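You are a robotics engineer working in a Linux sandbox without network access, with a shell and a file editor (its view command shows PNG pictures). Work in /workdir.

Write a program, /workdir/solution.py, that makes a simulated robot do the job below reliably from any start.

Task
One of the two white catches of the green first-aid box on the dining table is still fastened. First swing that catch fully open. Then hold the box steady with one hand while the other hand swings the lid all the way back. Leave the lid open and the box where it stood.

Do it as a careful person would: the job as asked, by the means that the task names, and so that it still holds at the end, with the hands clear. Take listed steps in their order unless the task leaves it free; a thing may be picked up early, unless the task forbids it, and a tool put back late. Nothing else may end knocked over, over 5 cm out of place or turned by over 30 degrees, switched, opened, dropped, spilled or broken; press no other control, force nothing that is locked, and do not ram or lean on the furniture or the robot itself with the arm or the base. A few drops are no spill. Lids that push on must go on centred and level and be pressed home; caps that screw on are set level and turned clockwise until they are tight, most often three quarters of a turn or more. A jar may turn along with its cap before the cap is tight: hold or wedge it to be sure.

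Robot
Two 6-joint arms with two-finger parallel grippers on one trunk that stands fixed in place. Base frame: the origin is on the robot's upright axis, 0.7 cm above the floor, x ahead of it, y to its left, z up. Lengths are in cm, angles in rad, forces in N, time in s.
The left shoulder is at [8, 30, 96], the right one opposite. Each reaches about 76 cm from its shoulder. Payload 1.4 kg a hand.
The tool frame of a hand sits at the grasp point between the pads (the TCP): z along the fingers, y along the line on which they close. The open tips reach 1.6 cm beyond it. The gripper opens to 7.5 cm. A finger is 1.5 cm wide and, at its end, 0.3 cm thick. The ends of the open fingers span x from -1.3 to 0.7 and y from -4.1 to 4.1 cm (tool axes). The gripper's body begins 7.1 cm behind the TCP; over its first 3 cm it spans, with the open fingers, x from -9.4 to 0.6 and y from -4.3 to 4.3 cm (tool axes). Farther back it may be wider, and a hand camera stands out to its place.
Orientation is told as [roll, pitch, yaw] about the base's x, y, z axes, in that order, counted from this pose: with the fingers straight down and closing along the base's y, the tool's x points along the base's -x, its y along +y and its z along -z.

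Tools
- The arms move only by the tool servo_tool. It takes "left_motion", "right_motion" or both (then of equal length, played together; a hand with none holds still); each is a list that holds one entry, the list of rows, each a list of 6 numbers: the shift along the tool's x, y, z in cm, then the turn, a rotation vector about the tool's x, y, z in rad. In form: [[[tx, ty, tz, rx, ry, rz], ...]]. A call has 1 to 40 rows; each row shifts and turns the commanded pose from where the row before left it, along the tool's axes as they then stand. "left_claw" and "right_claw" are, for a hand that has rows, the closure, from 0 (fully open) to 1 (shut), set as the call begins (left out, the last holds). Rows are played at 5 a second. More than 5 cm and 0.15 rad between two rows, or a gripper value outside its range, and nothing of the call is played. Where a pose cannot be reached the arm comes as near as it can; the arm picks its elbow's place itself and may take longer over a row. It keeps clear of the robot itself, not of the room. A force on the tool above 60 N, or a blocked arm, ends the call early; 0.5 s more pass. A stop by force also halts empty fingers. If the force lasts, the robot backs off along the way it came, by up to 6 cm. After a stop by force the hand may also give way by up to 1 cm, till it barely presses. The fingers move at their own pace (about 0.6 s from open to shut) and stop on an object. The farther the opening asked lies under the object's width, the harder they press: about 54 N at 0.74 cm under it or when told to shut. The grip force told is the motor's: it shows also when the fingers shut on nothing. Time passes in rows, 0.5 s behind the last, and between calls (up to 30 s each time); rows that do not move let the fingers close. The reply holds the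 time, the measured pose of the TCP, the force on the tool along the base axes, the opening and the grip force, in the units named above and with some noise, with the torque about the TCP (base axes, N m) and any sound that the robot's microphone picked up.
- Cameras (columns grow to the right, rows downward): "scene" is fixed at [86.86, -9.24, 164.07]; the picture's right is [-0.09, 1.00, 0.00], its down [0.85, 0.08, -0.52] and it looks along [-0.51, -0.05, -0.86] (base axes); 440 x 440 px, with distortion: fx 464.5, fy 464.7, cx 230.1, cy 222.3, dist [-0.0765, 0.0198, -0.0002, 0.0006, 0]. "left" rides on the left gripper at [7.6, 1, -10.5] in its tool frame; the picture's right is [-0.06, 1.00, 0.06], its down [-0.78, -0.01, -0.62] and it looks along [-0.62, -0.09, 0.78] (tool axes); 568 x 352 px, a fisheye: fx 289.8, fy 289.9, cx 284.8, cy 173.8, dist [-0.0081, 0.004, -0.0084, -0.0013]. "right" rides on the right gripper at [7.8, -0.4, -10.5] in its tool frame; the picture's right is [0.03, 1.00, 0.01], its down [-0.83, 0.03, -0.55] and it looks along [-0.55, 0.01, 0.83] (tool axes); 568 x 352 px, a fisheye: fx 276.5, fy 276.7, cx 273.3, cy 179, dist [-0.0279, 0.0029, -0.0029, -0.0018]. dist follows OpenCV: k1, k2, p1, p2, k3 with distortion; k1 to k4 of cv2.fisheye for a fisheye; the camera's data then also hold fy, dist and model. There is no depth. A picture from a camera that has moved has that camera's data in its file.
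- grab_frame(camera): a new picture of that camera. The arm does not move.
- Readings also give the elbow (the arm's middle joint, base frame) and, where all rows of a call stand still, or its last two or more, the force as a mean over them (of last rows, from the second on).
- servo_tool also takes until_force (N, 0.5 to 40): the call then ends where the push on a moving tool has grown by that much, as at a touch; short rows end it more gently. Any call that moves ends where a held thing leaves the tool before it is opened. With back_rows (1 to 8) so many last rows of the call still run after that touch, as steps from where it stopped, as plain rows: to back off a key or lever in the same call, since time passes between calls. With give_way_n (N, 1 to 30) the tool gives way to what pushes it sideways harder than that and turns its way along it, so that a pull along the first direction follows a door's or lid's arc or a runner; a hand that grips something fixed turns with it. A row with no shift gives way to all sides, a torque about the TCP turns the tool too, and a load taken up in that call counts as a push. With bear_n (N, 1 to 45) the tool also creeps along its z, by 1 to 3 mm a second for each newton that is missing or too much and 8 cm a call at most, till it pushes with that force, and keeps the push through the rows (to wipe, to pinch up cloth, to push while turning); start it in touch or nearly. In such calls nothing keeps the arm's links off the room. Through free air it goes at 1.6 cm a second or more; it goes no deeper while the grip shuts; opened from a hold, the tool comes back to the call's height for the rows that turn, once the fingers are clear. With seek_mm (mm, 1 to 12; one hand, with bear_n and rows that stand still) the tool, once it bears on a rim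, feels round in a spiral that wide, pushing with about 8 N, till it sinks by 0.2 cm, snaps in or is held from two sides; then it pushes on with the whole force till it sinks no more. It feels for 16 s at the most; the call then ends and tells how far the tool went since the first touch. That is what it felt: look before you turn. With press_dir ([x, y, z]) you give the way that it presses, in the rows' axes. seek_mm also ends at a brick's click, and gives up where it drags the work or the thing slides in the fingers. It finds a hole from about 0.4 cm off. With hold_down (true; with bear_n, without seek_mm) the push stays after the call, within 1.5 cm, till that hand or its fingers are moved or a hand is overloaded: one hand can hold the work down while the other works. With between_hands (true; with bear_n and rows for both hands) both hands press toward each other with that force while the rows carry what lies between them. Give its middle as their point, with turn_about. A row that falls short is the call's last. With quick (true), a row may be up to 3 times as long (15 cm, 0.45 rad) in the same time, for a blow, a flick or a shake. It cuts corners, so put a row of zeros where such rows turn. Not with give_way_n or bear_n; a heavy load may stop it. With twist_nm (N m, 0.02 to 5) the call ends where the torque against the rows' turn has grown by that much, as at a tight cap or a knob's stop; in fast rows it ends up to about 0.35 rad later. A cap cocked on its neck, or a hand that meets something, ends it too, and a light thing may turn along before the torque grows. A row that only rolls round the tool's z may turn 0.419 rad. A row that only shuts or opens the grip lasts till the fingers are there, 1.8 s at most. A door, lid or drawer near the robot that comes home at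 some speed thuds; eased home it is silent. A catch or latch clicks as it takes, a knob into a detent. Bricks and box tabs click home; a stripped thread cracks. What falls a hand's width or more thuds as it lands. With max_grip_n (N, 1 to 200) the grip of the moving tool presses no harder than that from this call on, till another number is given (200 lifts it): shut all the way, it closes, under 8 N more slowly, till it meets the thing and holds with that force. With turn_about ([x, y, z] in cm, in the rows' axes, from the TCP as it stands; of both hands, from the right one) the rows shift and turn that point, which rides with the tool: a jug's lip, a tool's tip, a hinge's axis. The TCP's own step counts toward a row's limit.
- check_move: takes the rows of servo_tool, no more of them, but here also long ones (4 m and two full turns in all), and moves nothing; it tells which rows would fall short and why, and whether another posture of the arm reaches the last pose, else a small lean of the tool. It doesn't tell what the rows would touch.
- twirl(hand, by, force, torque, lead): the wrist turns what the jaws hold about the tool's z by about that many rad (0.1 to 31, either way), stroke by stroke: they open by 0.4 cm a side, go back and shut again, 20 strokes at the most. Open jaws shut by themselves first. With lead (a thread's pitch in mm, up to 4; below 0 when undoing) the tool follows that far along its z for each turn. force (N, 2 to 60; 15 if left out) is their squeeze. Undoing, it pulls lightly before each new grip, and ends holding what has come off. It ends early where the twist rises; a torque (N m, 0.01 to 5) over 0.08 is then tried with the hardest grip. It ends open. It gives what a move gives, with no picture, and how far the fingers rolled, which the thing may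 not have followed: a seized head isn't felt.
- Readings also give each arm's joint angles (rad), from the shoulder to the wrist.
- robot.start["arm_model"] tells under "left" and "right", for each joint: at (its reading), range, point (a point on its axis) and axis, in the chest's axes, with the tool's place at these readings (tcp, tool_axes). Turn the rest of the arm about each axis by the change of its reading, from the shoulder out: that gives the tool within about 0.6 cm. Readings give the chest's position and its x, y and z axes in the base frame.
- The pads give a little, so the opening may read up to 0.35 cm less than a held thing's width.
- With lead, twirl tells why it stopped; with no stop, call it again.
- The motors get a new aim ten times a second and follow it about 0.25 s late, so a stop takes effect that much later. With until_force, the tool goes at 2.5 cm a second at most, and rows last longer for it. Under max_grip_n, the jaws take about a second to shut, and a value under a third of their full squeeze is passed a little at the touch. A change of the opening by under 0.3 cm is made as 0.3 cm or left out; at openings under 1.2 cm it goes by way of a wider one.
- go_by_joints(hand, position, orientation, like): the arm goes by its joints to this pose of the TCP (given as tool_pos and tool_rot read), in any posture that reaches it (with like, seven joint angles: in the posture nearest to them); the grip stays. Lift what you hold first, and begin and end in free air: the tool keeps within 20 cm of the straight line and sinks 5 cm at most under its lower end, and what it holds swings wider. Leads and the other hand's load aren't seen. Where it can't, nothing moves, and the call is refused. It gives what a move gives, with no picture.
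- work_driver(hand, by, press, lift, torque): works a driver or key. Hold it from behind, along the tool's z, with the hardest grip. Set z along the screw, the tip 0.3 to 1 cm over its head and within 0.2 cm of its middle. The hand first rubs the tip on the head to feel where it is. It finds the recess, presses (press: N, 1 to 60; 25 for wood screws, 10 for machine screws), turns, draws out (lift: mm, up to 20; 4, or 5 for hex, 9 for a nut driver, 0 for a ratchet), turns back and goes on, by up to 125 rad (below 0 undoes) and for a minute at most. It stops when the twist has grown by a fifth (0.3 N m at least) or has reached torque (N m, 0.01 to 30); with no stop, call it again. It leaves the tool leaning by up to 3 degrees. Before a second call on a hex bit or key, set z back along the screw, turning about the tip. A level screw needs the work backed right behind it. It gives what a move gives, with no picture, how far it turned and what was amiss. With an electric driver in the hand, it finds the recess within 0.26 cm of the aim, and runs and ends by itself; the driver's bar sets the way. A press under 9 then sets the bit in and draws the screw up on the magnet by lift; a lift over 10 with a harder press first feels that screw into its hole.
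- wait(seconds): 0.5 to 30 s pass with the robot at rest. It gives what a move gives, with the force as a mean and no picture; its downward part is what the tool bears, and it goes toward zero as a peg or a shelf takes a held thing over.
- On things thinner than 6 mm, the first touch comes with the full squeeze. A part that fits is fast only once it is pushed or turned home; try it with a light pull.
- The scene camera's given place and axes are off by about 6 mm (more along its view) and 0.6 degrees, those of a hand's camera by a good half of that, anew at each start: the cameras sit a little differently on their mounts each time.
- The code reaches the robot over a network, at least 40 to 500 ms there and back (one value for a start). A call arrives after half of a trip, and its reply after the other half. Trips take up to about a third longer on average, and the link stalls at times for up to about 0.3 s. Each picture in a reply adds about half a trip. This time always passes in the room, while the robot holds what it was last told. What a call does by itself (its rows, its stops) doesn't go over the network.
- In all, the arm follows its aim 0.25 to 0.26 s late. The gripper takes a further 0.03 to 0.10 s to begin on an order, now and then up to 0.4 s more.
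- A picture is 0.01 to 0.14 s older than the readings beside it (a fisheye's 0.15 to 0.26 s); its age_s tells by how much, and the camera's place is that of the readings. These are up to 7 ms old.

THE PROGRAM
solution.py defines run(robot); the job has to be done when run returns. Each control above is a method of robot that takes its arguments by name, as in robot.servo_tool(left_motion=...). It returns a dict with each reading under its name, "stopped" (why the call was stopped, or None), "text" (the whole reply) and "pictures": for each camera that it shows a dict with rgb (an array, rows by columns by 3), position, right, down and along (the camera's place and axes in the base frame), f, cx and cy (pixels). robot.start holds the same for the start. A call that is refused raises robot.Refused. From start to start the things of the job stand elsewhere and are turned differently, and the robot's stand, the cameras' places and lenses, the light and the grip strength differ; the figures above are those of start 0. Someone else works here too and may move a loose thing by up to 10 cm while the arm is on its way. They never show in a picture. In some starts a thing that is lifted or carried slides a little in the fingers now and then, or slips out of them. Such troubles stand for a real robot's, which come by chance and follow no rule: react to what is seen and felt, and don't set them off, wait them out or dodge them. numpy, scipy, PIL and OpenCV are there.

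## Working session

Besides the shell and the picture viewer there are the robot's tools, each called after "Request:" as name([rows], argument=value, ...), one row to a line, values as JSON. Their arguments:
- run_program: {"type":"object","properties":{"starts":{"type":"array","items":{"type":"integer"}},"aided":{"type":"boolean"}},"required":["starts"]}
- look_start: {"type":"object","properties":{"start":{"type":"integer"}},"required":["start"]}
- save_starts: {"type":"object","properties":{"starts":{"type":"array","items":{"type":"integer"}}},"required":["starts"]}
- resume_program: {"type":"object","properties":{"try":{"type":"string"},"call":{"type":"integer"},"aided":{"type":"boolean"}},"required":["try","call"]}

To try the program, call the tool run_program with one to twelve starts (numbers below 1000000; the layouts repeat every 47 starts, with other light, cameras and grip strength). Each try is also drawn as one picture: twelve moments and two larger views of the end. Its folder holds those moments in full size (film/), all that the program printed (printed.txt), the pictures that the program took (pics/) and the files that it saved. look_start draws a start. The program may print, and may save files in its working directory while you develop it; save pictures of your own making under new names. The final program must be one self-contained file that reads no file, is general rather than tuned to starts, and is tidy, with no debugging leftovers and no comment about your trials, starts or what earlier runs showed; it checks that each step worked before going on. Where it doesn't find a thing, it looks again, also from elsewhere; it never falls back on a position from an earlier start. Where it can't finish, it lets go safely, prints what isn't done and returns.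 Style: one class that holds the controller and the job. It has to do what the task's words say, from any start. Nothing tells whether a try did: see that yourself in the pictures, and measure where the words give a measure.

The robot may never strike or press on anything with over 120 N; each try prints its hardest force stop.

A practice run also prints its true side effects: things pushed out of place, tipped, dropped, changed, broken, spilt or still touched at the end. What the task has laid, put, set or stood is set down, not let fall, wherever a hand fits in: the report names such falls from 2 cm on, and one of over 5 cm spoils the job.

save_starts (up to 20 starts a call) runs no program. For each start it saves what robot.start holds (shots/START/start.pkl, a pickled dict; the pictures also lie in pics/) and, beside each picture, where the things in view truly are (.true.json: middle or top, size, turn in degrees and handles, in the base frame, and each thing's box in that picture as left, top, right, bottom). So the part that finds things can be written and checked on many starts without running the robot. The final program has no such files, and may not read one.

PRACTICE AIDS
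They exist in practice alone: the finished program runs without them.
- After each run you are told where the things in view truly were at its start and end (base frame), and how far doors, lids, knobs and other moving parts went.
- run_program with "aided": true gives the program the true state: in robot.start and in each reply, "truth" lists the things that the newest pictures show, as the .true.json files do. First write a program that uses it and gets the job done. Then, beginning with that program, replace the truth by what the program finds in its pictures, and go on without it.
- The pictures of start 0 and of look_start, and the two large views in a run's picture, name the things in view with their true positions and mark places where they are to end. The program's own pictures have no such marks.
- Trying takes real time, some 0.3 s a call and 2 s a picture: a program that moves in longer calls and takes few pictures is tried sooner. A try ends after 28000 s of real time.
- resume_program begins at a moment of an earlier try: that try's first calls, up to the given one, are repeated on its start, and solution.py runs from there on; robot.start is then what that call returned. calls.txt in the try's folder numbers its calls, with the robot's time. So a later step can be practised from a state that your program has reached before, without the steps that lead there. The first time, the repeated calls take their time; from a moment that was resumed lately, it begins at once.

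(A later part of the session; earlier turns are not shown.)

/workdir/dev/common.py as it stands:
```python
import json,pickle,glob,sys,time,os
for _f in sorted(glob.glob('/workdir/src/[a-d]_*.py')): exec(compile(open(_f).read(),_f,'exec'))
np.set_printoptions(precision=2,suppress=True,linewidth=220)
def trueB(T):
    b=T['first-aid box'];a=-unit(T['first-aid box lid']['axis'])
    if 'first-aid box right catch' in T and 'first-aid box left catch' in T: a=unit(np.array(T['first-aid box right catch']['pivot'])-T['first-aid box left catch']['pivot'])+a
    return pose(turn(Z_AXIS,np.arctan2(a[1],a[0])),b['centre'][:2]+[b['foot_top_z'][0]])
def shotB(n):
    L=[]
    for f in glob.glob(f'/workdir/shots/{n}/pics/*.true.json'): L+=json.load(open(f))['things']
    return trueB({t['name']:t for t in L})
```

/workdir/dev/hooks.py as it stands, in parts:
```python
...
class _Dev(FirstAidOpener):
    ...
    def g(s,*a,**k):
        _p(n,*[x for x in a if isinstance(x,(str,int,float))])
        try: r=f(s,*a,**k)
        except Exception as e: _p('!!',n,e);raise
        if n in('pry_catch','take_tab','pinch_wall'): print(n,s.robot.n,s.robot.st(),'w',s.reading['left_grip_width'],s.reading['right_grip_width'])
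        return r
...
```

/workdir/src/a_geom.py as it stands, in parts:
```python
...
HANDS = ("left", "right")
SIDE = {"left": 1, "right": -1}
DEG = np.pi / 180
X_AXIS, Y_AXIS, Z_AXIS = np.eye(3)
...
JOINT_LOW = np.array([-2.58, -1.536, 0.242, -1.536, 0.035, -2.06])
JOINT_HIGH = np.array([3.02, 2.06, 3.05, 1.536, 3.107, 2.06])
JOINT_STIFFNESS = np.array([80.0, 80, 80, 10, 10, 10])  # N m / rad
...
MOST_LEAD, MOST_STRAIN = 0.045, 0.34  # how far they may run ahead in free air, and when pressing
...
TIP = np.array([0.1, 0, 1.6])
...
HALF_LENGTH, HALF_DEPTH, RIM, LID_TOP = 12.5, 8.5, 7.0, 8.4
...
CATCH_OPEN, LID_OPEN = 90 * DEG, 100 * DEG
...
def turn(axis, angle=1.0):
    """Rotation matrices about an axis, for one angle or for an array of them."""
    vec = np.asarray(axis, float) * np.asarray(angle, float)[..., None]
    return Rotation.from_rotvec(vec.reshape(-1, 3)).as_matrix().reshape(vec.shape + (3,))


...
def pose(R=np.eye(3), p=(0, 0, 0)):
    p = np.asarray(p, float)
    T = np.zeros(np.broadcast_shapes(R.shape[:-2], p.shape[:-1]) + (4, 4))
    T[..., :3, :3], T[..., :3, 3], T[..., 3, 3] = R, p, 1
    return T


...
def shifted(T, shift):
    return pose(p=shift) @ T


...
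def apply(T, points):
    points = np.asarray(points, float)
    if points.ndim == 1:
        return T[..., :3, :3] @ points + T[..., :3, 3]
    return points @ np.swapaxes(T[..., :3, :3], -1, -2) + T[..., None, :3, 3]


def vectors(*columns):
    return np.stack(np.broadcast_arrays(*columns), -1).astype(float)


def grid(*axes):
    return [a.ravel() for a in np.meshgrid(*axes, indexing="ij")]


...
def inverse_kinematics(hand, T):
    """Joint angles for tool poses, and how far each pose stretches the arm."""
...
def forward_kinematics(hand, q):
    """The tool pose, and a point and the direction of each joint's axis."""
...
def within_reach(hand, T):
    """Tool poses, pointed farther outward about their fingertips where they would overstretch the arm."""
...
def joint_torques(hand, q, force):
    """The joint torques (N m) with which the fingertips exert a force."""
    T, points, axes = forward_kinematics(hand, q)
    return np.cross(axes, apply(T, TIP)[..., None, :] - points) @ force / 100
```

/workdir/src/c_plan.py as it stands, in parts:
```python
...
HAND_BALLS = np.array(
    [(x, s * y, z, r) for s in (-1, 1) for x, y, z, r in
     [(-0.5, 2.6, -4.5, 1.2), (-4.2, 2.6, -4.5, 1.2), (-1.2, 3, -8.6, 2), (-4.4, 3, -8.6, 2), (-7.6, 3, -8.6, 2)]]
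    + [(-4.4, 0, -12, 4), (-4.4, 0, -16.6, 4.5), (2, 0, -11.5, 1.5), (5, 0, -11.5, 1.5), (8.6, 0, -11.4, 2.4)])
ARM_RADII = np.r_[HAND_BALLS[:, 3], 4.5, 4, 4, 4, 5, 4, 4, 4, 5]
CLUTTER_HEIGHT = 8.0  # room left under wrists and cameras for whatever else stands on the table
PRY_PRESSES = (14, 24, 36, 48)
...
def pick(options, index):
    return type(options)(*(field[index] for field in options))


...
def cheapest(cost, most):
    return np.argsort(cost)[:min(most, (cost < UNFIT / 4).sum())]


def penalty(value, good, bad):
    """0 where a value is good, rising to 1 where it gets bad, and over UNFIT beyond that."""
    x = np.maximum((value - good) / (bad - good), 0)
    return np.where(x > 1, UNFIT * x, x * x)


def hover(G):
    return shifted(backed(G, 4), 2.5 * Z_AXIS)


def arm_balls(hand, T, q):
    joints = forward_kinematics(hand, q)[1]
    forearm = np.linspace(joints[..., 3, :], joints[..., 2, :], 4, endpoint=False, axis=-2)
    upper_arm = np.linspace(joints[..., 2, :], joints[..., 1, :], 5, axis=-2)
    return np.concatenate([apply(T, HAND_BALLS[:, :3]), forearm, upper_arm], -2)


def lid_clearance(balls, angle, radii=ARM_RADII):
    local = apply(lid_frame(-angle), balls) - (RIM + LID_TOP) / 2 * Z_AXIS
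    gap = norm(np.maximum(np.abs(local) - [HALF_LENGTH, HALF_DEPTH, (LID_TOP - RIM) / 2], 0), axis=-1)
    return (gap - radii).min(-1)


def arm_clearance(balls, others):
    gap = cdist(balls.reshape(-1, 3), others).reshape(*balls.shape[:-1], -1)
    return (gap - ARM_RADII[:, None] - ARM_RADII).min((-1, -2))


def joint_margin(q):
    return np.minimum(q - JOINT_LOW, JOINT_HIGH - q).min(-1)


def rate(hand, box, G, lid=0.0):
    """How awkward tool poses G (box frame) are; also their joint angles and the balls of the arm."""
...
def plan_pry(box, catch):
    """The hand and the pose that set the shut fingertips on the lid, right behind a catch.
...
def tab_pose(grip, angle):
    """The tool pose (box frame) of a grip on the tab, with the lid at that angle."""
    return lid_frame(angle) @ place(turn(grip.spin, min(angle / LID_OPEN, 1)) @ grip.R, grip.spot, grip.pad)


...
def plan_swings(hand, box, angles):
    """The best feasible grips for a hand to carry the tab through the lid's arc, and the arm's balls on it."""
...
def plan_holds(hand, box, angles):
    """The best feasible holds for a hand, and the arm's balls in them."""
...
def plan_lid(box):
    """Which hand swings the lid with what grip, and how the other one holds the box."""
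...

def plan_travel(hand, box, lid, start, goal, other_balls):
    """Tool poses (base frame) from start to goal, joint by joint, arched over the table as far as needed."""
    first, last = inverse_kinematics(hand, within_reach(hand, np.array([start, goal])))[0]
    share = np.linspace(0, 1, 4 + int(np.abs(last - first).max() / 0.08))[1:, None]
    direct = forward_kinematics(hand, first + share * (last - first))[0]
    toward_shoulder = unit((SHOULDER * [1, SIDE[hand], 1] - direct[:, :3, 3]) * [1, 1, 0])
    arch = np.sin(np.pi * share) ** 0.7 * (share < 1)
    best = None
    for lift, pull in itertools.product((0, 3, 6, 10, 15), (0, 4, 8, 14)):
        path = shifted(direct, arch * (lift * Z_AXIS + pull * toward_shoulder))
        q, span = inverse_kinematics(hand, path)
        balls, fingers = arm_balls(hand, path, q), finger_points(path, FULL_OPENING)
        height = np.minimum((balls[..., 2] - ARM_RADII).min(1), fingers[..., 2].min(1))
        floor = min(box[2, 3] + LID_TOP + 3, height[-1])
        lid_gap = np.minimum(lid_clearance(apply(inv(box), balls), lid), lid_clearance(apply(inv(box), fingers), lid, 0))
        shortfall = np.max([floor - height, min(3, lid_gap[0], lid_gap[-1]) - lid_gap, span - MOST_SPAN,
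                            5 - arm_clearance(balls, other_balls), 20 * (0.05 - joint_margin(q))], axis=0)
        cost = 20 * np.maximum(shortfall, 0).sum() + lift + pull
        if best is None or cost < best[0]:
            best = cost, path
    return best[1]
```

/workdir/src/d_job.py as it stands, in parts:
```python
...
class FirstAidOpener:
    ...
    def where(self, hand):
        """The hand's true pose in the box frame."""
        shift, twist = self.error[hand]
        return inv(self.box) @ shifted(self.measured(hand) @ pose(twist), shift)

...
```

```bash
cd /workdir && dev/L 020_start18 0 48 | cut -c1-170; echo; dev/L 021_start18 10 30 | cut -c1-330; grep -m1 -o "blocked.*" runs/021_start18/log.txt
```

```text
find_box
PLAN pry right z [-0.68 -0.31 -0.66] y [0.1 -0.93 0.34] x [0.73 -0.17 -0.66]
 1 6.6 r [-5.6 -5.95 14.33] dq [6 9 0 -19 8 5] F [-7 -5 0] w 7.49 0N ang [0.0] 
 TRK 1 True 0.95 [0.01 0.01] 0.0 lid 0.0
 LOC 2 r 0.93 157 tip [-4.46 -6.39 13.88] jump [1.15 -0.44 -0.45] err [-1.1 0.6 -0.5] [-1.7 -3. -1.9] 
 4 8.6 r [-4.63 -6.55 14.12] dq [5 12 -3 -4 6 4] F [-3 -2 1] w 0.0 46N ang [0.0] 
pry_catch right 14
 5 10.6 r [-8.26 -6.91 10.23] dq [-4 25 -28 13 -8 2] F [-8 -3 0] w 0.0 45N ang [0.0] 
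 LOC 3 r 0.92 120 tip [-8.54 -7.09 9.86] jump [-0.28 -0.18 -0.37] err [-0.8 0.8 -0.9] [-1.7 -2.8 -2.1] 
 7 11.7 r [-8.44 -7.46 9.2] dq [1 11 -1 -1 -1 0] F [-8 -5 -1] w 0.0 45N ang [0.0] 
 LOC 4 r 0.91 117 tip [-8.75 -7.16 9.14] jump [-0.3 0.29 -0.07] err [-0.6 0.4 -0.9] [-1.4 -2.8 -1.9] 
 9 13.1 r [-8.63 -7.47 8.99] dq [3 -20 14 8 -5 -3] F [5 2 0] w 0.0 45N ang [0.0] 
 10 14.1 r [-8.35 -7.38 8.99] dq [4 -20 7 15 -2 3] F [7 3 -1] w 0.0 45N ang [0.0] 
 11 15.1 r [-8.21 -7.39 9.33] dq [2 -16 -10 7 2 3] F [3 0 -2] w 0.0 44N ang [0.0] 
 12 16.3 r [-8.57 -7.38 9.63] dq [-1 4 -9 -1 -5 -5] F [-1 -1 1] w 0.0 45N ang [0.0] 
 LOC 5 r 0.86 119 tip [-8.34 -7.6 9.64] jump [0.23 -0.23 0.01] err [-0.7 0.7 -0.9] [-1.5 -2.8 -2.] 
 14 17.8 r [-8.33 -7.47 9.53] dq [-4 14 -4 0 -4 -4] F [5 2 1] w 0.0 45N ang [0.0] 
 15 18.8 r [-8.5 -7.36 9.39] dq [-2 14 5 -4 0 0] F [1 1 1] w 0.0 44N ang [0.0] 
 16 19.8 r [-8.26 -7.36 8.96] dq [2 9 10 -4 5 3] F [-5 -3 1] w 0.0 45N ang [0.0] 
 17 21.0 r [-8.37 -7.31 8.99] dq [0 -4 0 1 3 3] F [-5 -2 -1] w 0.0 45N ang [0.0] 
 LOC 6 r 0.91 117 tip [-8.36 -7.3 8.98] jump [0.01 0.01 -0.01] err [-0.7 0.7 -0.9] [-1.5 -2.8 -2.] 
 19 22.1 r [-8.62 -7.81 9.57] dq [2 3 20 -15 0 5] F [-8 -4 1] w 0.0 45N ang [0.0] 
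 20 23.1 r [-8.63 -7.72 9.01] dq [1 -12 22 -1 -3 5] F [13 6 0] w 0.0 45N ang [0.0] 
 21 24.1 r [-8.51 -7.69 8.9] dq [3 -6 0 32 5 2] F [1 0 0] w 0.0 45N ang [0.0] 
 22 25.7 r [-8.65 -7.63 8.67] dq [1 31 36 82 0 -8] F [5 2 6] w 0.0 44N ang [0.0] 
 23 27.3 r [-8.7 -7.62 8.48] dq [0 66 45 143 -4 -13] F [4 2 9] w 0.0 45N ang [0.0] 
 24 29.7 r [-8.79 -7.45 8.16] dq [1 103 93 220 -6 -21] F [2 0 13] w 0.0 45N ang [0.0] 
 25 31.1 r [-9.19 -7.11 8.59] dq [5 107 97 220 -17 -15] F [-3 -3 14] w 2.18 0N ang [0.0] box [-0.1 -0.1 0.] 1 0
 26 33.5 r [-9.47 -7.19 9.1] dq [0 51 30 103 -6 -8] F [-4 -2 6] w 2.18 0N ang [0.0] box [-0.1 -0.1 0.] 1 0
 27 36.0 r [-9.56 -7.38 9.7] dq [-1 2 10 -4 -1 -2] F [8 4 0] w 2.21 0N ang [0.0] box [-0.1 -0.1 0.] 1 0
 28 38.7 r [-5.69 -6.21 13.48] dq [6 -15 3 11 0 3] F [15 7 0] w 2.21 0N ang [0.0] box [-0.1 -0.1 0.] 1 0
 29 40.2 r [-5.41 -6.18 13.28] dq [3 -14 1 1 -3 1] F [6 2 -1] w 7.49 0N ang [0.0] box [-0.1 -0.1 0.] 1 0
 LOC 7 r 0.93 152 tip [-5.12 -5.9 13.56] jump [0.29 0.28 0.28] err [-1.1 0.5 -0.7] [-1.4 -3.1 -1.7] 
 31 42.2 r [-5.06 -5.86 13.49] dq [3 -9 -10 8 -1 1] F [6 2 -1] w 0.0 40N ang [0.0] box [-0.1 -0.1 0.] 1 0
pry_catch right 24
 32 44.2 r [-8.52 -7.06 10.88] dq [-3 25 -20 5 -6 -8] F [-1 0 1] w 0.0 40N ang [0.0] box [-0.1 -0.1 0.] 1 0
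 33 45.2 r [-8.41 -6.97 10.04] dq [-3 20 -12 3 -3 -6] F [7 4 1] w 0.0 40N ang [0.0] box [-0.1 -0.1 0.] 1 0
 LOC 8 r 0.90 119 tip [-8.62 -7.13 9.74] jump [-0.21 -0.16 -0.29] err [-0.8 0.6 -1.] [-1.3 -2.8 -1.8] 
 35 46.7 r [-8.06 -6.64 9.1] dq [0 -16 -2 0 0 1] F [14 7 -1] w 0.0 40N ang [0.0] box [-0.1 -0.1 0.] 1 0
 36 48.0 r [-8.71 -7.21 11.37] dq [-2 -10 14 -9 -2 -4] F [8 4 0] w 0.0 40N ang [0.0] box [-0.1 -0.1 0.] 1 0
 37 49.4 r [-8.34 -6.89 9.61] dq [0 -4 29 -19 3 0] F [-7 -3 0] w 0.0 40N ang [0.0] box [-0.1 -0.1 0.] 1 0
 38 50.4 r [-8.31 -6.79 8.93] dq [0 -20 11 0 -2 -1] F [0 0 -1] w 0.0 40N ang [0.0] box [-0.1 -0.1 0.] 1 0
 LOC 9 r 0.89 123 tip [-8.3 -6.73 8.98] jump [0.01 0.06 0.05] err [-0.9 0.5 -0.9] [-1.3 -2.9 -1.8] 
 40 51.8 r [-8.35 -7.07 10.56] dq [2 -20 7 -7 0 0] F [2 2 -1] w 0.0 40N ang [0.0] box [-0.1 -0.1 0.] 1 0
 41 52.8 r [-8.48 -6.94 10.41] dq [0 -20 22 -14 1 -3] F [-6 -2 0] w 0.0 40N ang [0.0] box [-0.1 -0.1 0.] 1 0
 42 53.8 r [-8.27 -6.88 9.76] dq [1 -19 10 -9 0 -2] F [6 4 -1] w 0.0 41N ang [0.0] box [-0.1 -0.1 0.] 1 0
 43 54.8 r [-8.43 -7.06 10.87] dq [1 -12 12 -9 2 4] F [-4 -2 -1] w 0.0 40N ang [0.0] box [-0.1 -0.1 0.] 1 0
 LOC 10 r 0.91 117 tip [-8.6 -7.01 10.78] jump [-0.16 0.06 -0.08] err [-0.7 0.4 -1.] [-1.4 -2.8 -1.8] 
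 45 56.7 r [-8.44 -7.22 9.16] dq [5 18 -9 5 6 6] F [-1 -1 2] w 0.0 40N ang [0.0] box [-0.1 -0.1 0.] 1 0
 46 57.7 r [-8.33 -7.35 8.96] dq [6 7 8 -7 7 4] F [-8 -5 0] w 0.0 40N ang [0.0] box [-0.1 -0.1 0.] 1 0
 47 58.9 r [-8.46 -7.33 8.93] dq [6 -9 -4 8 3 -2] F [-1 -1 -1] w 0.0 40N ang [0.0] box [-0.1 -0.2 0.] 1 0
 48 59.9 r [-8.37 -7.47 9.67] dq [5 -13 17 -12 -4 -5] F [-2 -2 0] w 0.0 40N ang [0.0] box [-0.1 -0.2 0.] 1 0
 LOC 11 r 0.90 121 tip [-8.47 -7.26 9.66] jump [-0.1 0.21 -0.01] err [-0.7 0.2 -1.] [-1.1 -2.9 -1.6] 

PLAN pry right z [-0.68 -0.31 -0.66] y [0.1 -0.93 0.34] x [0.73 -0.17 -0.66]
 10 15.0 r [-8.44 -7.33 9.38] dq [2 2 30 -22 0 -5] F [-3 -2 2] w 0.0 45N ang [0.0] 
 11 16.0 r [-8.53 -7.41 8.96] dq [1 -12 19 -2 -8 -4] F [-2 -2 0] w 0.0 44N ang [0.0] 
 12 17.2 r [-8.4 -7.5 9.78] dq [2 -13 13 -10 -3 -2] F [0 -1 0] w 0.0 45N ang [0.0] 
 13 18.4 r [-8.35 -7.41 9.31] dq [2 -9 7 -6 5 -1] F [-3 -2 -1] w 0.0 45N ang [0.0] 
 LOC 5 r 0.91 118 tip [-8.43 -7.27 9.31] jump [-0.08 0.14 0.] err [-0.6 0.5 -1.] [-1.4 -2.8 -1.8] 
 15 19.9 r [-8.56 -7.56 9.27] dq [4 7 6 -15 -1 3] F [-14 -8 0] w 0.0 44N ang [0.0] 
 16 20.9 r [-8.52 -7.71 9.24] dq [4 -2 17 -14 -5 -4] F [4 1 1] w 0.0 45N ang [0.0] 
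 17 21.9 r [-8.5 -7.7 8.95] dq [4 -7 14 1 -4 -3] F [7 3 0] w 0.0 45N ang [0.0] 
 18 23.5 r [-8.51 -7.52 8.69] dq [1 42 17 87 -1 -6] F [1 0 4] w 0.0 45N ang [0.0] 
 19 25.9 r [-8.48 -7.24 8.28] dq [2 85 86 173 0 -16] F [-4 -2 12] w 0.0 45N ang [0.0] 
 20 28.3 r [-8.55 -7.13 7.93] dq [0 147 84 301 -6 -30] F [-2 -1 17] w 0.0 45N ang [0.0] 
 21 29.9 r [-8.69 -7.02 7.6] dq [0 159 127 331 -11 -34] F [2 1 21] w 0.0 44N ang [0.0] 
 22 32.0 r [-10.15 -7.99 9.12] dq [0 0 0 0 0 0] F [-13 -7 7] w 0.0 45N ang [-0.0] box [-0.2 -0.2 0.] 1 0 stops so far: 1 stopped in row 5 (right hand): the arm was blocked (hand on something outside)
 23 33.2 r [-9.21 -7.13 9.07] dq [1 -36 54 -88 0 3] F [3 2 -1] w 0.0 45N ang [0.0] box [0. -0.1 0.] 1 0 stops so far: 1
 24 34.6 r [-7.12 -5.85 8.98] dq [0 -33 43 -70 1 8] F [8 5 0] w 0.0 45N ang [0.0] box [0. -0.1 0.] 1 0 stops so far: 1
 25 35.8 r [-7.52 -6.31 9.24] dq [2 -17 25 -86 4 16] F [-4 -2 -1] w 0.0 45N ang [0.0] box [0. -0.1 0.] 1 0 stops so far: 1
 26 36.8 r [-8.28 -6.86 10.49] dq [0 -27 69 -111 3 19] F [-14 -7 0] w 0.0 45N ang [0.0] box [0. -0.1 0.] 1 0 stops so far: 1
 27 37.8 r [-7.72 -6.37 8.98] dq [0 -37 51 -87 4 16] F [0 0 0] w 0.0 45N ang [0.0] box [0. -0.1 0.] 1 0 stops so far: 1
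 LOC 6 r 0.91 131 tip [-7.63 -6.41 8.96] jump [0.09 -0.04 -0.03] err [-0.7 0.6 -1.] [-1.4 -2.9 -1.8] 
 29 39.0 r [-7.64 -6.31 9.01] dq [-1 -46 51 -90 0 9] F [-1 0 -2] w 0.0 45N ang [0.0] box [0. -0.1 0.] 1 0 stops so far: 1
 30 40.1 r [-7.47 -6.47 9.36] dq [0 -52 64 -107 5 12] F [2 0 -1] w 0.0 45N ang [0.0] box [0. -0.1 0.] 1 0 stops so far: 1
blocked (hand on something outside); the commanded pose is now the measured one
```

```bash
cd /workdir && cat > dev/p2.py <<'EOF'
exec(open('/workdir/dev/common.py').read())
for n in map(int,sys.argv[1:]) if sys.argv[1:] else range(40):
    B=shotB(n);r=plan_pry(B,0)
    if not r: print(n,'NONE');continue
    h,G=r;q,span=inverse_kinematics(h,B@G)
    out=[]
    for d in ([0,0,-1],[0,-.2,-1]):
        out.append(MOST_STRAIN/np.abs(joint_torques(h,q,B[:3,:3]@d)/JOINT_STIFFNESS).max())
    print(n,h[0],'z',G[:3,2],'y',G[:3,1],'span %.1f'%span,'maxP',np.round(out))
EOF
python3 dev/p2.py
```

```text
0 r z [ 0.26 -0.27 -0.93] y [ 0.    0.96 -0.28] span 39.9 maxP [79. 75.]
1 l z [-0.66 -0.14 -0.74] y [-0.1  -0.96  0.28] span 46.2 maxP [37. 29.]
2 l z [-0.66 -0.14 -0.74] y [-0.1  -0.96  0.28] span 46.5 maxP [31. 27.]
3 r z [-0.59 -0.16 -0.79] y [-0.1  -0.96  0.28] span 46.2 maxP [40. 32.]
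4 l z [-0.5  -0.21 -0.84] y [ 0.   -0.97  0.24] span 45.3 maxP [56. 45.]
5 l z [-0.64 -0.24 -0.73] y [ 0.   -0.95  0.31] span 45.9 maxP [30. 28.]
6 l z [ 0.26 -0.27 -0.93] y [ 0.    0.96 -0.28] span 42.9 maxP [65. 64.]
7 l z [-0.57 -0.23 -0.79] y [ 0.   -0.96  0.28] span 46.7 maxP [30. 30.]
8 r z [ 0.6  -0.25 -0.76] y [ 0.1  -0.92  0.37] span 47.1 maxP [30. 26.]
9 r z [ 0.26 -0.27 -0.93] y [ 0.    0.96 -0.28] span 45.3 maxP [55. 57.]
10 r z [ 0.26 -0.27 -0.93] y [ 0.    0.96 -0.28] span 45.4 maxP [54. 56.]
11 l z [ 0.34 -0.26 -0.9 ] y [ 0.    0.96 -0.28] span 45.5 maxP [55. 56.]
12 r z [ 0.5  -0.24 -0.83] y [ 0.    0.96 -0.28] span 46.6 maxP [31. 39.]
13 l z [-0.73 -0.04 -0.68] y [-0.2  -0.94  0.28] span 47.5 maxP [27. 23.]
14 r z [ 0.17 -0.27 -0.95] y [ 0.    0.96 -0.28] span 44.5 maxP [64. 64.]
15 l z [-0.45 -0.2  -0.87] y [-0.1  -0.96  0.28] span 46.0 maxP [52. 47.]
16 l z [-0.5  -0.27 -0.82] y [ 0.   -0.95  0.31] span 47.2 maxP [29. 37.]
17 r z [-0.73 -0.04 -0.68] y [-0.2  -0.94  0.28] span 47.4 maxP [29. 24.]
18 r z [-0.71 -0.26 -0.66] y [ 0.   -0.93  0.37] span 50.5 maxP [20. 24.]
19 l z [-0.57 -0.23 -0.79] y [ 0.   -0.96  0.28] span 45.9 maxP [29. 30.]
20 r z [ 0.42 -0.25 -0.87] y [ 0.    0.96 -0.28] span 46.6 maxP [35. 51.]
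21 l z [ 0.26 -0.3  -0.92] y [ 0.   -0.95  0.31] span 46.9 maxP [39. 38.]
22 l z [-0.64 -0.24 -0.73] y [ 0.   -0.95  0.31] span 45.7 maxP [35. 30.]
23 r z [ 0.34 -0.26 -0.9 ] y [ 0.    0.96 -0.28] span 45.9 maxP [54. 55.]
24 l z [ 0.44 -0.17 -0.88] y [-0.1   0.96 -0.24] span 41.5 maxP [66. 70.]
25 r z [ 0.42 -0.25 -0.87] y [ 0.    0.96 -0.28] span 45.6 maxP [39. 48.]
26 r z [-0.61 -0.38 -0.7 ] y [ 0.1  -0.91  0.41] span 48.5 maxP [25. 36.]
27 l z [ 0.64 -0.21 -0.74] y [ 0.    0.96 -0.28] span 47.1 maxP [35. 29.]
28 r z [ 0.34 -0.26 -0.9 ] y [ 0.    0.96 -0.28] span 45.9 maxP [49. 54.]
29 r z [ 0.26 -0.27 -0.93] y [ 0.    0.96 -0.28] span 43.5 maxP [61. 61.]
30 l z [ 0.5  -0.21 -0.84] y [ 0.    0.97 -0.24] span 45.2 maxP [55. 43.]
31 l z [ 0.17 -0.27 -0.95] y [ 0.    0.96 -0.28] span 41.2 maxP [66. 67.]
32 l z [-0.37 -0.28 -0.88] y [ 0.1   0.93 -0.34] span 47.1 maxP [35. 33.]
33 r z [ 0.5  -0.24 -0.83] y [ 0.    0.96 -0.28] span 46.7 maxP [32. 51.]
34 l z [ 0.09 -0.31 -0.95] y [ 0.   -0.95  0.31] span 45.5 maxP [50. 53.]
35 r z [-0.62 -0.28 -0.74] y [ 0.1  -0.96  0.28] span 46.6 maxP [26. 27.]
36 l z [-0.73  0.06 -0.69] y [-0.3  -0.92  0.24] span 45.7 maxP [40. 29.]
37 r z [ 0.26 -0.27 -0.93] y [ 0.    0.96 -0.28] span 43.2 maxP [61. 61.]
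38 r z [-0.61 -0.33 -0.72] y [ 0.1  -0.93  0.34] span 48.3 maxP [23. 30.]
39 l z [ 0.09 -0.27 -0.96] y [ 0.    0.96 -0.28] span 42.4 maxP [59. 62.]
```

```bash
cd /workdir && cp -r src src_bak021 && python3 - <<'EOF'
s=open('src/c_plan.py').read()
i=s.index('def plan_travel')
s=s[:i]+'''def travel_shortfalls(hand, box, lid, q, other_balls):
    """By how much an arm at joint angles q comes too near the table, the lid, the trunk, the other arm, its limits."""
    T = forward_kinematics(hand, q)[0]
    arm = arm_balls(hand, T, q)
    balls, radii = np.concatenate([apply(T, FINGERTIPS), arm], -2), np.r_[np.ones(len(FINGERTIPS)), ARM_RADII]
    local = apply(inv(box), balls)
    return np.maximum(0, vectors(LID_TOP + 3 - (local[..., 2] - radii).min(-1), 4 - lid_clearance(local, lid, radii),
                                 15 - (arm[..., 0] - ARM_RADII)[..., :len(HAND_BALLS)].min(-1),
                                 5 - arm_clearance(arm, other_balls), 20 * (0.15 - joint_margin(q))))


def plan_travel(hand, box, lid, start, goal, other_balls):
    """Tool poses (base frame) from start to goal, joint by joint, bent round what is in the way; None if that fails."""
    first, last = inverse_kinematics(hand, within_reach(hand, np.array([start, goal])))[0]
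    share = np.linspace(0, 1, 33)[:, None]
    share -= 0.08 * np.sin(2 * np.pi * share)
    waves = np.sin(np.pi * share * [1, 2, 3, 4]) / [1, 2, 4, 6]
    low = np.where(np.arange(6) == 2, min(first[2], last[2], 0.6), JOINT_LOW)
    path, random = first + share * (last - first), np.random.default_rng(0)
    for spread in 0.5 * 0.8 ** np.arange(14):
        bends = np.r_[np.zeros((1, 4, 6)), random.normal(0, spread, (100, 4, 6))]
        paths = np.clip(path + waves @ bends, low, JOINT_HIGH)
        shortfalls = travel_shortfalls(hand, box, lid, paths, other_balls)
        best = ((shortfalls ** 2).sum((1, 2)) + 30 * (np.diff(paths, axis=1) ** 2).sum((1, 2))).argmin()
        path, shortfall = paths[best], shortfalls[best]
    if (shortfall < np.maximum(shortfall[[0, -1]].max(0) + 0.5, 1.5)).all():
        return forward_kinematics(hand, path[1:])[0]
'''
s=s.replace("ARM_RADII = np.r_[HAND_BALLS[:, 3], 4.5, 4, 4, 4, 5, 4, 4, 4, 5]\n","ARM_RADII = np.r_[HAND_BALLS[:, 3], 4.5, 4, 4, 4, 5.5, 6, 6, 6, 6]\nFINGERTIPS = vectors(*grid([-1], [-3.5, 0, 3.5], [0.6, -2]))\n")
open('src/c_plan.py','w').write(s)
EOF
cat > dev/p3.py <<'EOF'
exec(open('/workdir/dev/common.py').read())
from multiprocessing import Pool
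def one(n):
    B=shotB(n%40)
    if n>=40:
        rg=np.random.default_rng(n);B=pose(turn(Z_AXIS,rg.uniform(-np.pi,np.pi)),[rg.uniform(44,60),rg.uniform(-14,14),B[2,3]])
    home={h:pose(np.diag([-1.,1,-1]),[39.7,30*SIDE[h],88.5]) for h in HANDS}
    rest={h:shifted(home[h],[-5,9*SIDE[h],7]) for h in HANDS}
    at=dict(home);out=[]
    def go(h,goal,lid,start=None):
        o,=set(HANDS)-{h};ob=arm_balls(o,at[o],inverse_kinematics(o,at[o])[0])
        t=time.time();p=plan_travel(h,B,lid,at[h] if start is None else start,goal,ob);at[h]=goal
        if p is None: out.append('FAIL');return
        q=inverse_kinematics(h,p)[0];sf=travel_shortfalls(h,B,lid,q,ob)[3:-3].max(0)
        out.append('%s %dcm'%(''.join('%d'%min(9,round(x)) for x in sf),norm(np.diff(p[:,:3,3],axis=0),axis=1).sum()))
    pp=plan_pry(B,0);pl=plan_lid(B)
    head='%d %s %d'%(n,B[:2,3].round().astype(int),np.degrees(np.arctan2(B[1,0],B[0,0])))
    if not pp or not pl: return head+' NOPLAN %s %s'%(bool(pp),bool(pl))
    h,G=pp;sw,g,ho,hold=pl
    go(h,B@hover(G),0);go(h,rest[h],0,B@hover(hover(G)))
    go(sw,B@shifted(hover(tab_pose(g,0)),-Y_AXIS),0);at[sw]=B@tab_pose(g,0)
    go(ho,B@hover(hold.brace),0);at[ho]=B@hold.pinch
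    go(sw,rest[sw],LID_OPEN,B@hover(tab_pose(g,LID_OPEN)))
    go(ho,rest[ho],LID_OPEN,B@hover(hold.pinch))
    hb=rate(ho,B,hold.pinch)[2];gap=min(arm_clearance(rate(sw,B,tab_pose(g,a))[2],hb) for a in np.linspace(0,LID_OPEN,21))
    return head+' %s %s %.1f crack %d %.1f gap %.1f | '%(sw[0],'END' if g.width>3.9 else 'FACE',g.cost,hold.crack/DEG,hold.cost,gap)+' | '.join(out)
if __name__=='__main__':
    with Pool(os.cpu_count()) as P:
        for l in P.imap(one,range(int(sys.argv[1]),int(sys.argv[2]))): print(l)
EOF
nproc; time OMP_NUM_THREADS=1 python3 dev/p3.py 0 40
```

```text
2
0 [ 50 -13] -20 r END 3.0 crack 13 1.3 gap 10.1 | 00000 15cm | 00000 40cm | 00000 18cm | 00000 74cm | 00000 40cm | 00000 82cm
1 [51  0] -177 l END 4.0 crack 12 1.0 gap 9.0 | 00000 28cm | 00000 38cm | 00000 31cm | 00000 80cm | 00000 55cm | 00000 87cm
2 [50 -1] 172 r END 3.6 crack 17 1.3 gap 7.0 | 00000 30cm | 00000 39cm | 00000 54cm | 00000 58cm | 00000 39cm | 00000 67cm
3 [46  2] -111 l END 3.1 crack 13 1.0 gap 10.0 | 00000 45cm | 00000 49cm | 00000 25cm | 00000 75cm | 00000 48cm | 00000 80cm
4 [49 11] -168 l END 3.4 crack 13 1.5 gap 9.5 | 00000 18cm | 00000 28cm | 00000 22cm | 00000 74cm | 00000 43cm | 00000 89cm
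5 [47 -2] 158 r END 2.3 crack 12 0.9 gap 7.7 | 00000 33cm | 00000 41cm | 00000 42cm | 00000 69cm | 00000 34cm | 00000 66cm
6 [55 10] -34 r END 6.4 crack 12 0.9 gap 9.6 | 00000 20cm | 00000 29cm | 00000 32cm | 00000 75cm | 00000 66cm | 00000 67cm
7 [48  2] 148 r END 5.2 crack 12 0.9 gap 8.9 | 00000 36cm | 00000 39cm | 00000 72cm | 00000 77cm | 00000 38cm | 00000 73cm
8 [55  5] 84 l END 7.8 crack 14 1.4 gap 11.1 | 00000 52cm | 00000 40cm | 00000 41cm | 00000 87cm | 00000 54cm | 00000 76cm
9 [ 57 -12] 45 r FACE 3.1 crack 100 17.8 gap 7.9 | 00000 17cm | 00000 25cm | 00000 78cm | 00000 99cm | 00000 37cm | 00000 139cm
10 [51 -2] 63 r FACE 2.1 crack 33 6.5 gap 15.8 | 00000 23cm | 00000 32cm | 00000 78cm | 00000 55cm | 00000 47cm | 00000 63cm
11 [54 -2] -27 r END 4.1 crack 12 0.9 gap 9.5 | 00000 34cm | 00000 41cm | 00000 26cm | 00000 74cm | 00000 54cm | 00000 72cm
12 [59  1] 52 r FACE 3.7 crack 100 20.0 gap 15.6 | 00000 26cm | 00000 36cm | 00000 86cm | 00000 63cm | 00000 48cm | 00000 93cm
13 [55 -2] -178 l END 6.4 crack 13 1.0 gap 9.3 | 00000 32cm | 00000 41cm | 00000 34cm | 00000 73cm | 00000 59cm | 00000 78cm
14 [47  2] 34 l END 2.4 crack 12 0.9 gap 9.0 | 00000 23cm | 00000 33cm | 00000 41cm | 00000 77cm | 00000 34cm | 00000 72cm
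15 [47 10] 167 l FACE 1.7 crack 30 3.7 gap 3.6 | 00000 24cm | 00000 30cm | 00000 61cm | 00000 79cm | 00000 63cm | 00000 79cm
16 [48  7] 118 l FACE 1.8 crack 26 5.4 gap 16.9 | 00000 31cm | 00000 41cm | 00000 80cm | 00000 59cm | 00000 46cm | 00000 65cm
17 [57 -2] -113 l END 5.1 crack 13 1.0 gap 10.2 | 00000 43cm | 00000 46cm | 00000 29cm | 00000 65cm | 00000 61cm | 00000 68cm
18 [58 -5] 168 r END 8.1 crack 11 1.2 gap 6.9 | 00000 44cm | 00000 48cm | 00000 53cm | 00000 62cm | 00000 36cm | 00000 79cm
19 [51 11] 151 l FACE 2.8 crack 33 5.7 gap 3.9 | 00000 31cm | 00000 33cm | 00000 73cm | 00000 84cm | 00000 41cm | 00000 96cm
20 [53  2] 70 l END 8.3 crack 12 0.9 gap 10.2 | 00000 27cm | 00000 36cm | 00000 42cm | 00000 73cm | 00000 58cm | 00000 70cm
21 [55 10] 42 l END 4.6 crack 12 0.9 gap 7.6 | 00000 36cm | 00000 47cm | 00000 45cm | 00000 73cm | 00000 32cm | 00000 80cm
22 [53  8] -179 l FACE 3.0 crack 18 1.7 gap 7.1 | 00000 25cm | 00000 33cm | 00000 64cm | 00000 81cm | 00000 48cm | 00000 108cm
23 [54  3] 41 r FACE 4.3 crack 23 4.0 gap 3.9 | 00000 25cm | 00000 36cm | 00000 70cm | 00000 74cm | 00000 101cm | 00000 95cm
24 [51 10] -84 l END 3.3 crack 13 1.0 gap 10.0 | 00000 12cm | 00000 56cm | 00000 32cm | 00000 80cm | 00000 39cm | 00000 76cm
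25 [53  7] 53 l END 5.0 crack 12 0.9 gap 8.9 | 00000 29cm | 00000 38cm | 00000 36cm | 00000 80cm | 00000 48cm | 00000 75cm
26 [54 -5] 130 r END 6.5 crack 12 0.9 gap 8.9 | 00000 36cm | 00000 43cm | 00000 51cm | 00000 59cm | 00000 37cm | 00000 74cm
27 [ 60 -12] -59 r END 4.1 crack 13 1.0 gap 10.0 | 00000 39cm | 00000 46cm | 00000 14cm | 00000 74cm | 00000 47cm | 00000 72cm
28 [57 -4] 43 r FACE 2.4 crack 100 17.8 gap 6.3 | 00000 23cm | 00000 30cm | 00000 95cm | 00000 92cm | 00000 47cm | 00000 144cm
29 [54 -7] 26 r FACE 1.4 crack 23 4.0 gap 4.6 | 00000 16cm | 00000 26cm | 00000 70cm | 00000 105cm | 00000 69cm | 00000 93cm
30 [56 -5] -57 r END 4.0 crack 13 1.0 gap 10.0 | 00000 33cm | 00000 40cm | 00000 26cm | 00000 78cm | 00000 51cm | 00000 72cm
31 [44  0] -28 r END 3.0 crack 27 3.0 gap 13.2 | 00000 33cm | 00000 40cm | 00000 19cm | 00000 72cm | 00000 52cm | 00000 75cm
32 [52 14] 88 l END 2.4 crack 14 1.4 gap 9.9 | 00000 54cm | 00000 39cm | 00000 37cm | 00000 81cm | 00000 51cm | 00000 81cm
33 [51  5] 84 l END 4.4 crack 13 1.0 gap 8.9 | 00000 29cm | 00000 37cm | 00000 36cm | 00000 57cm | 00000 45cm | 00000 70cm
34 [48 10] 56 l END 1.5 crack 12 0.9 gap 9.0 | 00000 34cm | 00000 41cm | 00000 41cm | 00000 60cm | 00000 32cm | 00000 70cm
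35 [52 -7] -157 l END 4.9 crack 12 1.0 gap 9.5 | 00000 59cm | 00000 42cm | 00000 30cm | 00000 67cm | 00000 63cm | 00000 71cm
36 [56  3] -143 l END 4.4 crack 12 0.9 gap 9.5 | 00000 24cm | 00000 35cm | 00000 30cm | 00000 74cm | 00000 53cm | 00000 75cm
37 [46  5] 46 l END 1.5 crack 12 0.9 gap 9.0 | 00000 26cm | 00000 36cm | 00000 37cm | 00000 78cm | 00000 26cm | 00000 76cm
38 [ 55 -11] 148 r END 4.6 crack 12 0.9 gap 7.6 | 00000 38cm | 00000 41cm | 00000 45cm | 00000 76cm | 00000 31cm | 00000 79cm
39 [44  6] 22 l END 1.1 crack 12 1.1 gap 9.1 | 00000 33cm | 00000 43cm | 00000 45cm | 00000 82cm | 00000 23cm | 00000 86cm
real	1m0.758s
user	1m49.615s
sys	0m4.498s
```

```bash
cd /workdir && cat > dev/p4.py <<'EOF'
exec(open('/workdir/dev/common.py').read())
eg,fg=end_grips,face_grips
for n in map(int,sys.argv[1:]):
    B=shotB(n);print(n,B[:2,3].round().astype(int),int(np.degrees(np.arctan2(B[1,0],B[0,0]))))
    angles = np.linspace(0, LID_OPEN, 11)
    for swinger, holder in itertools.permutations(HANDS):
      for fam in (eg,fg):
        joined=lambda *a: fam()
        grips, swing_balls = plan_swings(swinger, B, angles)
        plans=[]
        for hold, hold_balls, hover_balls in plan_holds(holder, B, angles) if len(swing_balls) else ():
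            gap = np.c_[arm_clearance(swing_balls[:, ::2], hold_balls), arm_clearance(swing_balls[:, 0], hover_balls)].min(1)
            cost = hold.cost + grips.cost + 4 * penalty(gap, 8, 3.5)
            plans += [(cost[i], pick(grips, i), hold,gap[i]) for i in cheapest(cost, 1)]
        if plans:
            c,g,h,gap=min(plans,key=lambda p:p[0])
            print('   %.1f'%c,swinger[0],'END' if g.width>3.9 else 'FACE','z',g.R[:,2].round(1),'spin',(g.spin/DEG).round().astype(int),'%.1f'%g.cost,'hold',apply(h.pinch,TIP)[:2].round().astype(int),'crack %.0f'%(h.crack/DEG),'%.1f'%h.cost,'gap %.1f'%gap)
EOF
python3 dev/p4.py 15 19 22 23 29 10 16 9 12 28
```

```text
15 [47 10] 167
   8.7 l FACE z [-0.3  0.9 -0.4] spin [22 13 20] 1.7 hold [12  0] crack 30 3.7 gap 3.9
19 [51 11] 151
   11.4 l FACE z [-0.7  0.6 -0.4] spin [ 31  26 -19] 2.8 hold [12  0] crack 34 5.7 gap 4.2
22 [53  8] -179
   6.2 l END z [ 0.   0.6 -0.8] spin [140   0   0] 5.0 hold [12 -4] crack 16 1.2 gap 7.8
   4.8 l FACE z [-0.2  0.9 -0.4] spin [35 20 38] 3.0 hold [12  0] crack 18 1.7 gap 7.2
23 [54  3] 41
   11.5 r FACE z [ 0.8  0.  -0.6] spin [  9 -24  39] 4.3 hold [-12   2] crack 23 4.0 gap 3.9
29 [54 -7] 26
   7.7 r FACE z [ 0.7  0.6 -0.5] spin [ 10 -11   0] 1.4 hold [-12   2] crack 23 4.0 gap 4.6
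10 [51 -2] 63
   10.6 r END z [ 0.3 -0.5 -0.8] spin [48  0  0] 4.0 hold [12  0] crack 34 6.5 gap 10.4
   8.7 r FACE z [ 0.9  0.2 -0.4] spin [ 3 -9 20] 2.1 hold [12  0] crack 34 6.5 gap 15.8
16 [48  7] 118
   7.2 l FACE z [-0.9  0.2 -0.4] spin [  3   9 -20] 1.8 hold [-12  -2] crack 27 5.4 gap 16.9
9 [ 57 -12] 45
   26.6 r END z [ 0.3 -0.5 -0.8] spin [44  0  0] 4.4 hold [10 10] crack 100 22.2 gap 9.3
   21.1 r FACE z [ 0.9  0.2 -0.4] spin [ 20 -35  38] 3.1 hold [-10  10] crack 100 17.8 gap 7.3
12 [59  1] 52
   23.7 r FACE z [ 0.9  0.  -0.5] spin [  3 -15  20] 3.7 hold [10 10] crack 100 20.0 gap 15.6
28 [57 -4] 43
   20.8 r FACE z [ 0.9  0.2 -0.4] spin [ 13 -22  39] 2.4 hold [-10  10] crack 100 17.8 gap 6.3
```

```bash
cd /workdir && time OMP_NUM_THREADS=1 python3 dev/p3.py 40 240 > /tmp/p3.txt; grep -c . /tmp/p3.txt; grep -E "NOPLAN|FAIL" /tmp/p3.txt | cut -c1-150; echo; grep "crack 100" /tmp/p3.txt | cut -d'|' -f1; grep -E "\| [0-9]*[1-9][0-9]* [0-9]+cm" /tmp/p3.txt | head -5
```

```text
200
47 [56 -1] 87 NOPLAN True False
50 [57  1] 103 NOPLAN True False
55 [58 -8] 119 NOPLAN True False
76 [60  5] 110 NOPLAN False False
82 [58 -8] 179 r FACE 5.0 crack 9 3.0 gap 4.6 | 00000 39cm | 00000 47cm | 00000 65cm | FAIL | 00000 43cm | 00000 104cm
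84 [58  7] 83 NOPLAN True False
96 [56  1] 82 NOPLAN True False
126 [ 59 -12] -177 NOPLAN True False
141 [ 60 -14] 85 NOPLAN True False
170 [59 10] 103 NOPLAN True False
210 [55 -2] 79 NOPLAN True False
238 [58 13] -31 NOPLAN True False

79 [45 12] 151 l FACE 1.3 crack 100 21.0 gap 13.2 
105 [ 60 -11] 49 r FACE 4.0 crack 100 18.8 gap 4.2 
107 [52  0] 53 r FACE 1.7 crack 100 17.8 gap 14.4 
131 [54  1] 52 r FACE 1.7 crack 100 17.8 gap 13.8 
142 [46  4] -171 l FACE 2.4 crack 100 19.1 gap 7.1 
176 [46 12] 147 l FACE 1.3 crack 100 19.5 gap 12.2 
189 [46 -1] -4 r FACE 2.4 crack 100 19.0 gap 7.1 
192 [ 54 -14] 57 r END 2.8 crack 100 17.8 gap 9.3 
194 [58 -7] 131 l FACE 3.1 crack 100 17.8 gap 5.0 
196 [51  6] 137 l FACE 1.4 crack 100 18.0 gap 13.4 
200 [ 55 -13] 52 r FACE 2.0 crack 100 17.8 gap 17.4 
205 [48  9] 146 l FACE 1.3 crack 100 20.5 gap 11.2 
206 [50 14] 130 l FACE 1.6 crack 100 17.8 gap 17.0 
213 [55 -3] 54 r FACE 2.0 crack 100 17.8 gap 16.2 
215 [45 14] 147 l FACE 1.4 crack 100 18.8 gap 15.2 
217 [56  6] 129 l FACE 1.8 crack 100 17.9 gap 16.7 
220 [47 11] 140 l FACE 1.4 crack 100 17.8 gap 15.8 
235 [ 45 -12] 0 r FACE 1.4 crack 100 18.2 gap 6.7 
237 [45 -8] -8 r FACE 2.1 crack 100 18.0 gap 8.5 
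186 [54 10] 17 l END 3.1 crack 14 1.3 gap 7.5 | 00000 29cm | 00000 38cm | 00000 47cm | 00010 66cm | 00000 33cm | 00000 83cm
208 [55 -8] 163 r END 4.1 crack 14 1.3 gap 7.5 | 00000 40cm | 00000 43cm | 00000 50cm | 00010 70cm | 00000 35cm | 00000 81cm
real	4m55.873s
user	8m48.374s
sys	0m22.749s
```

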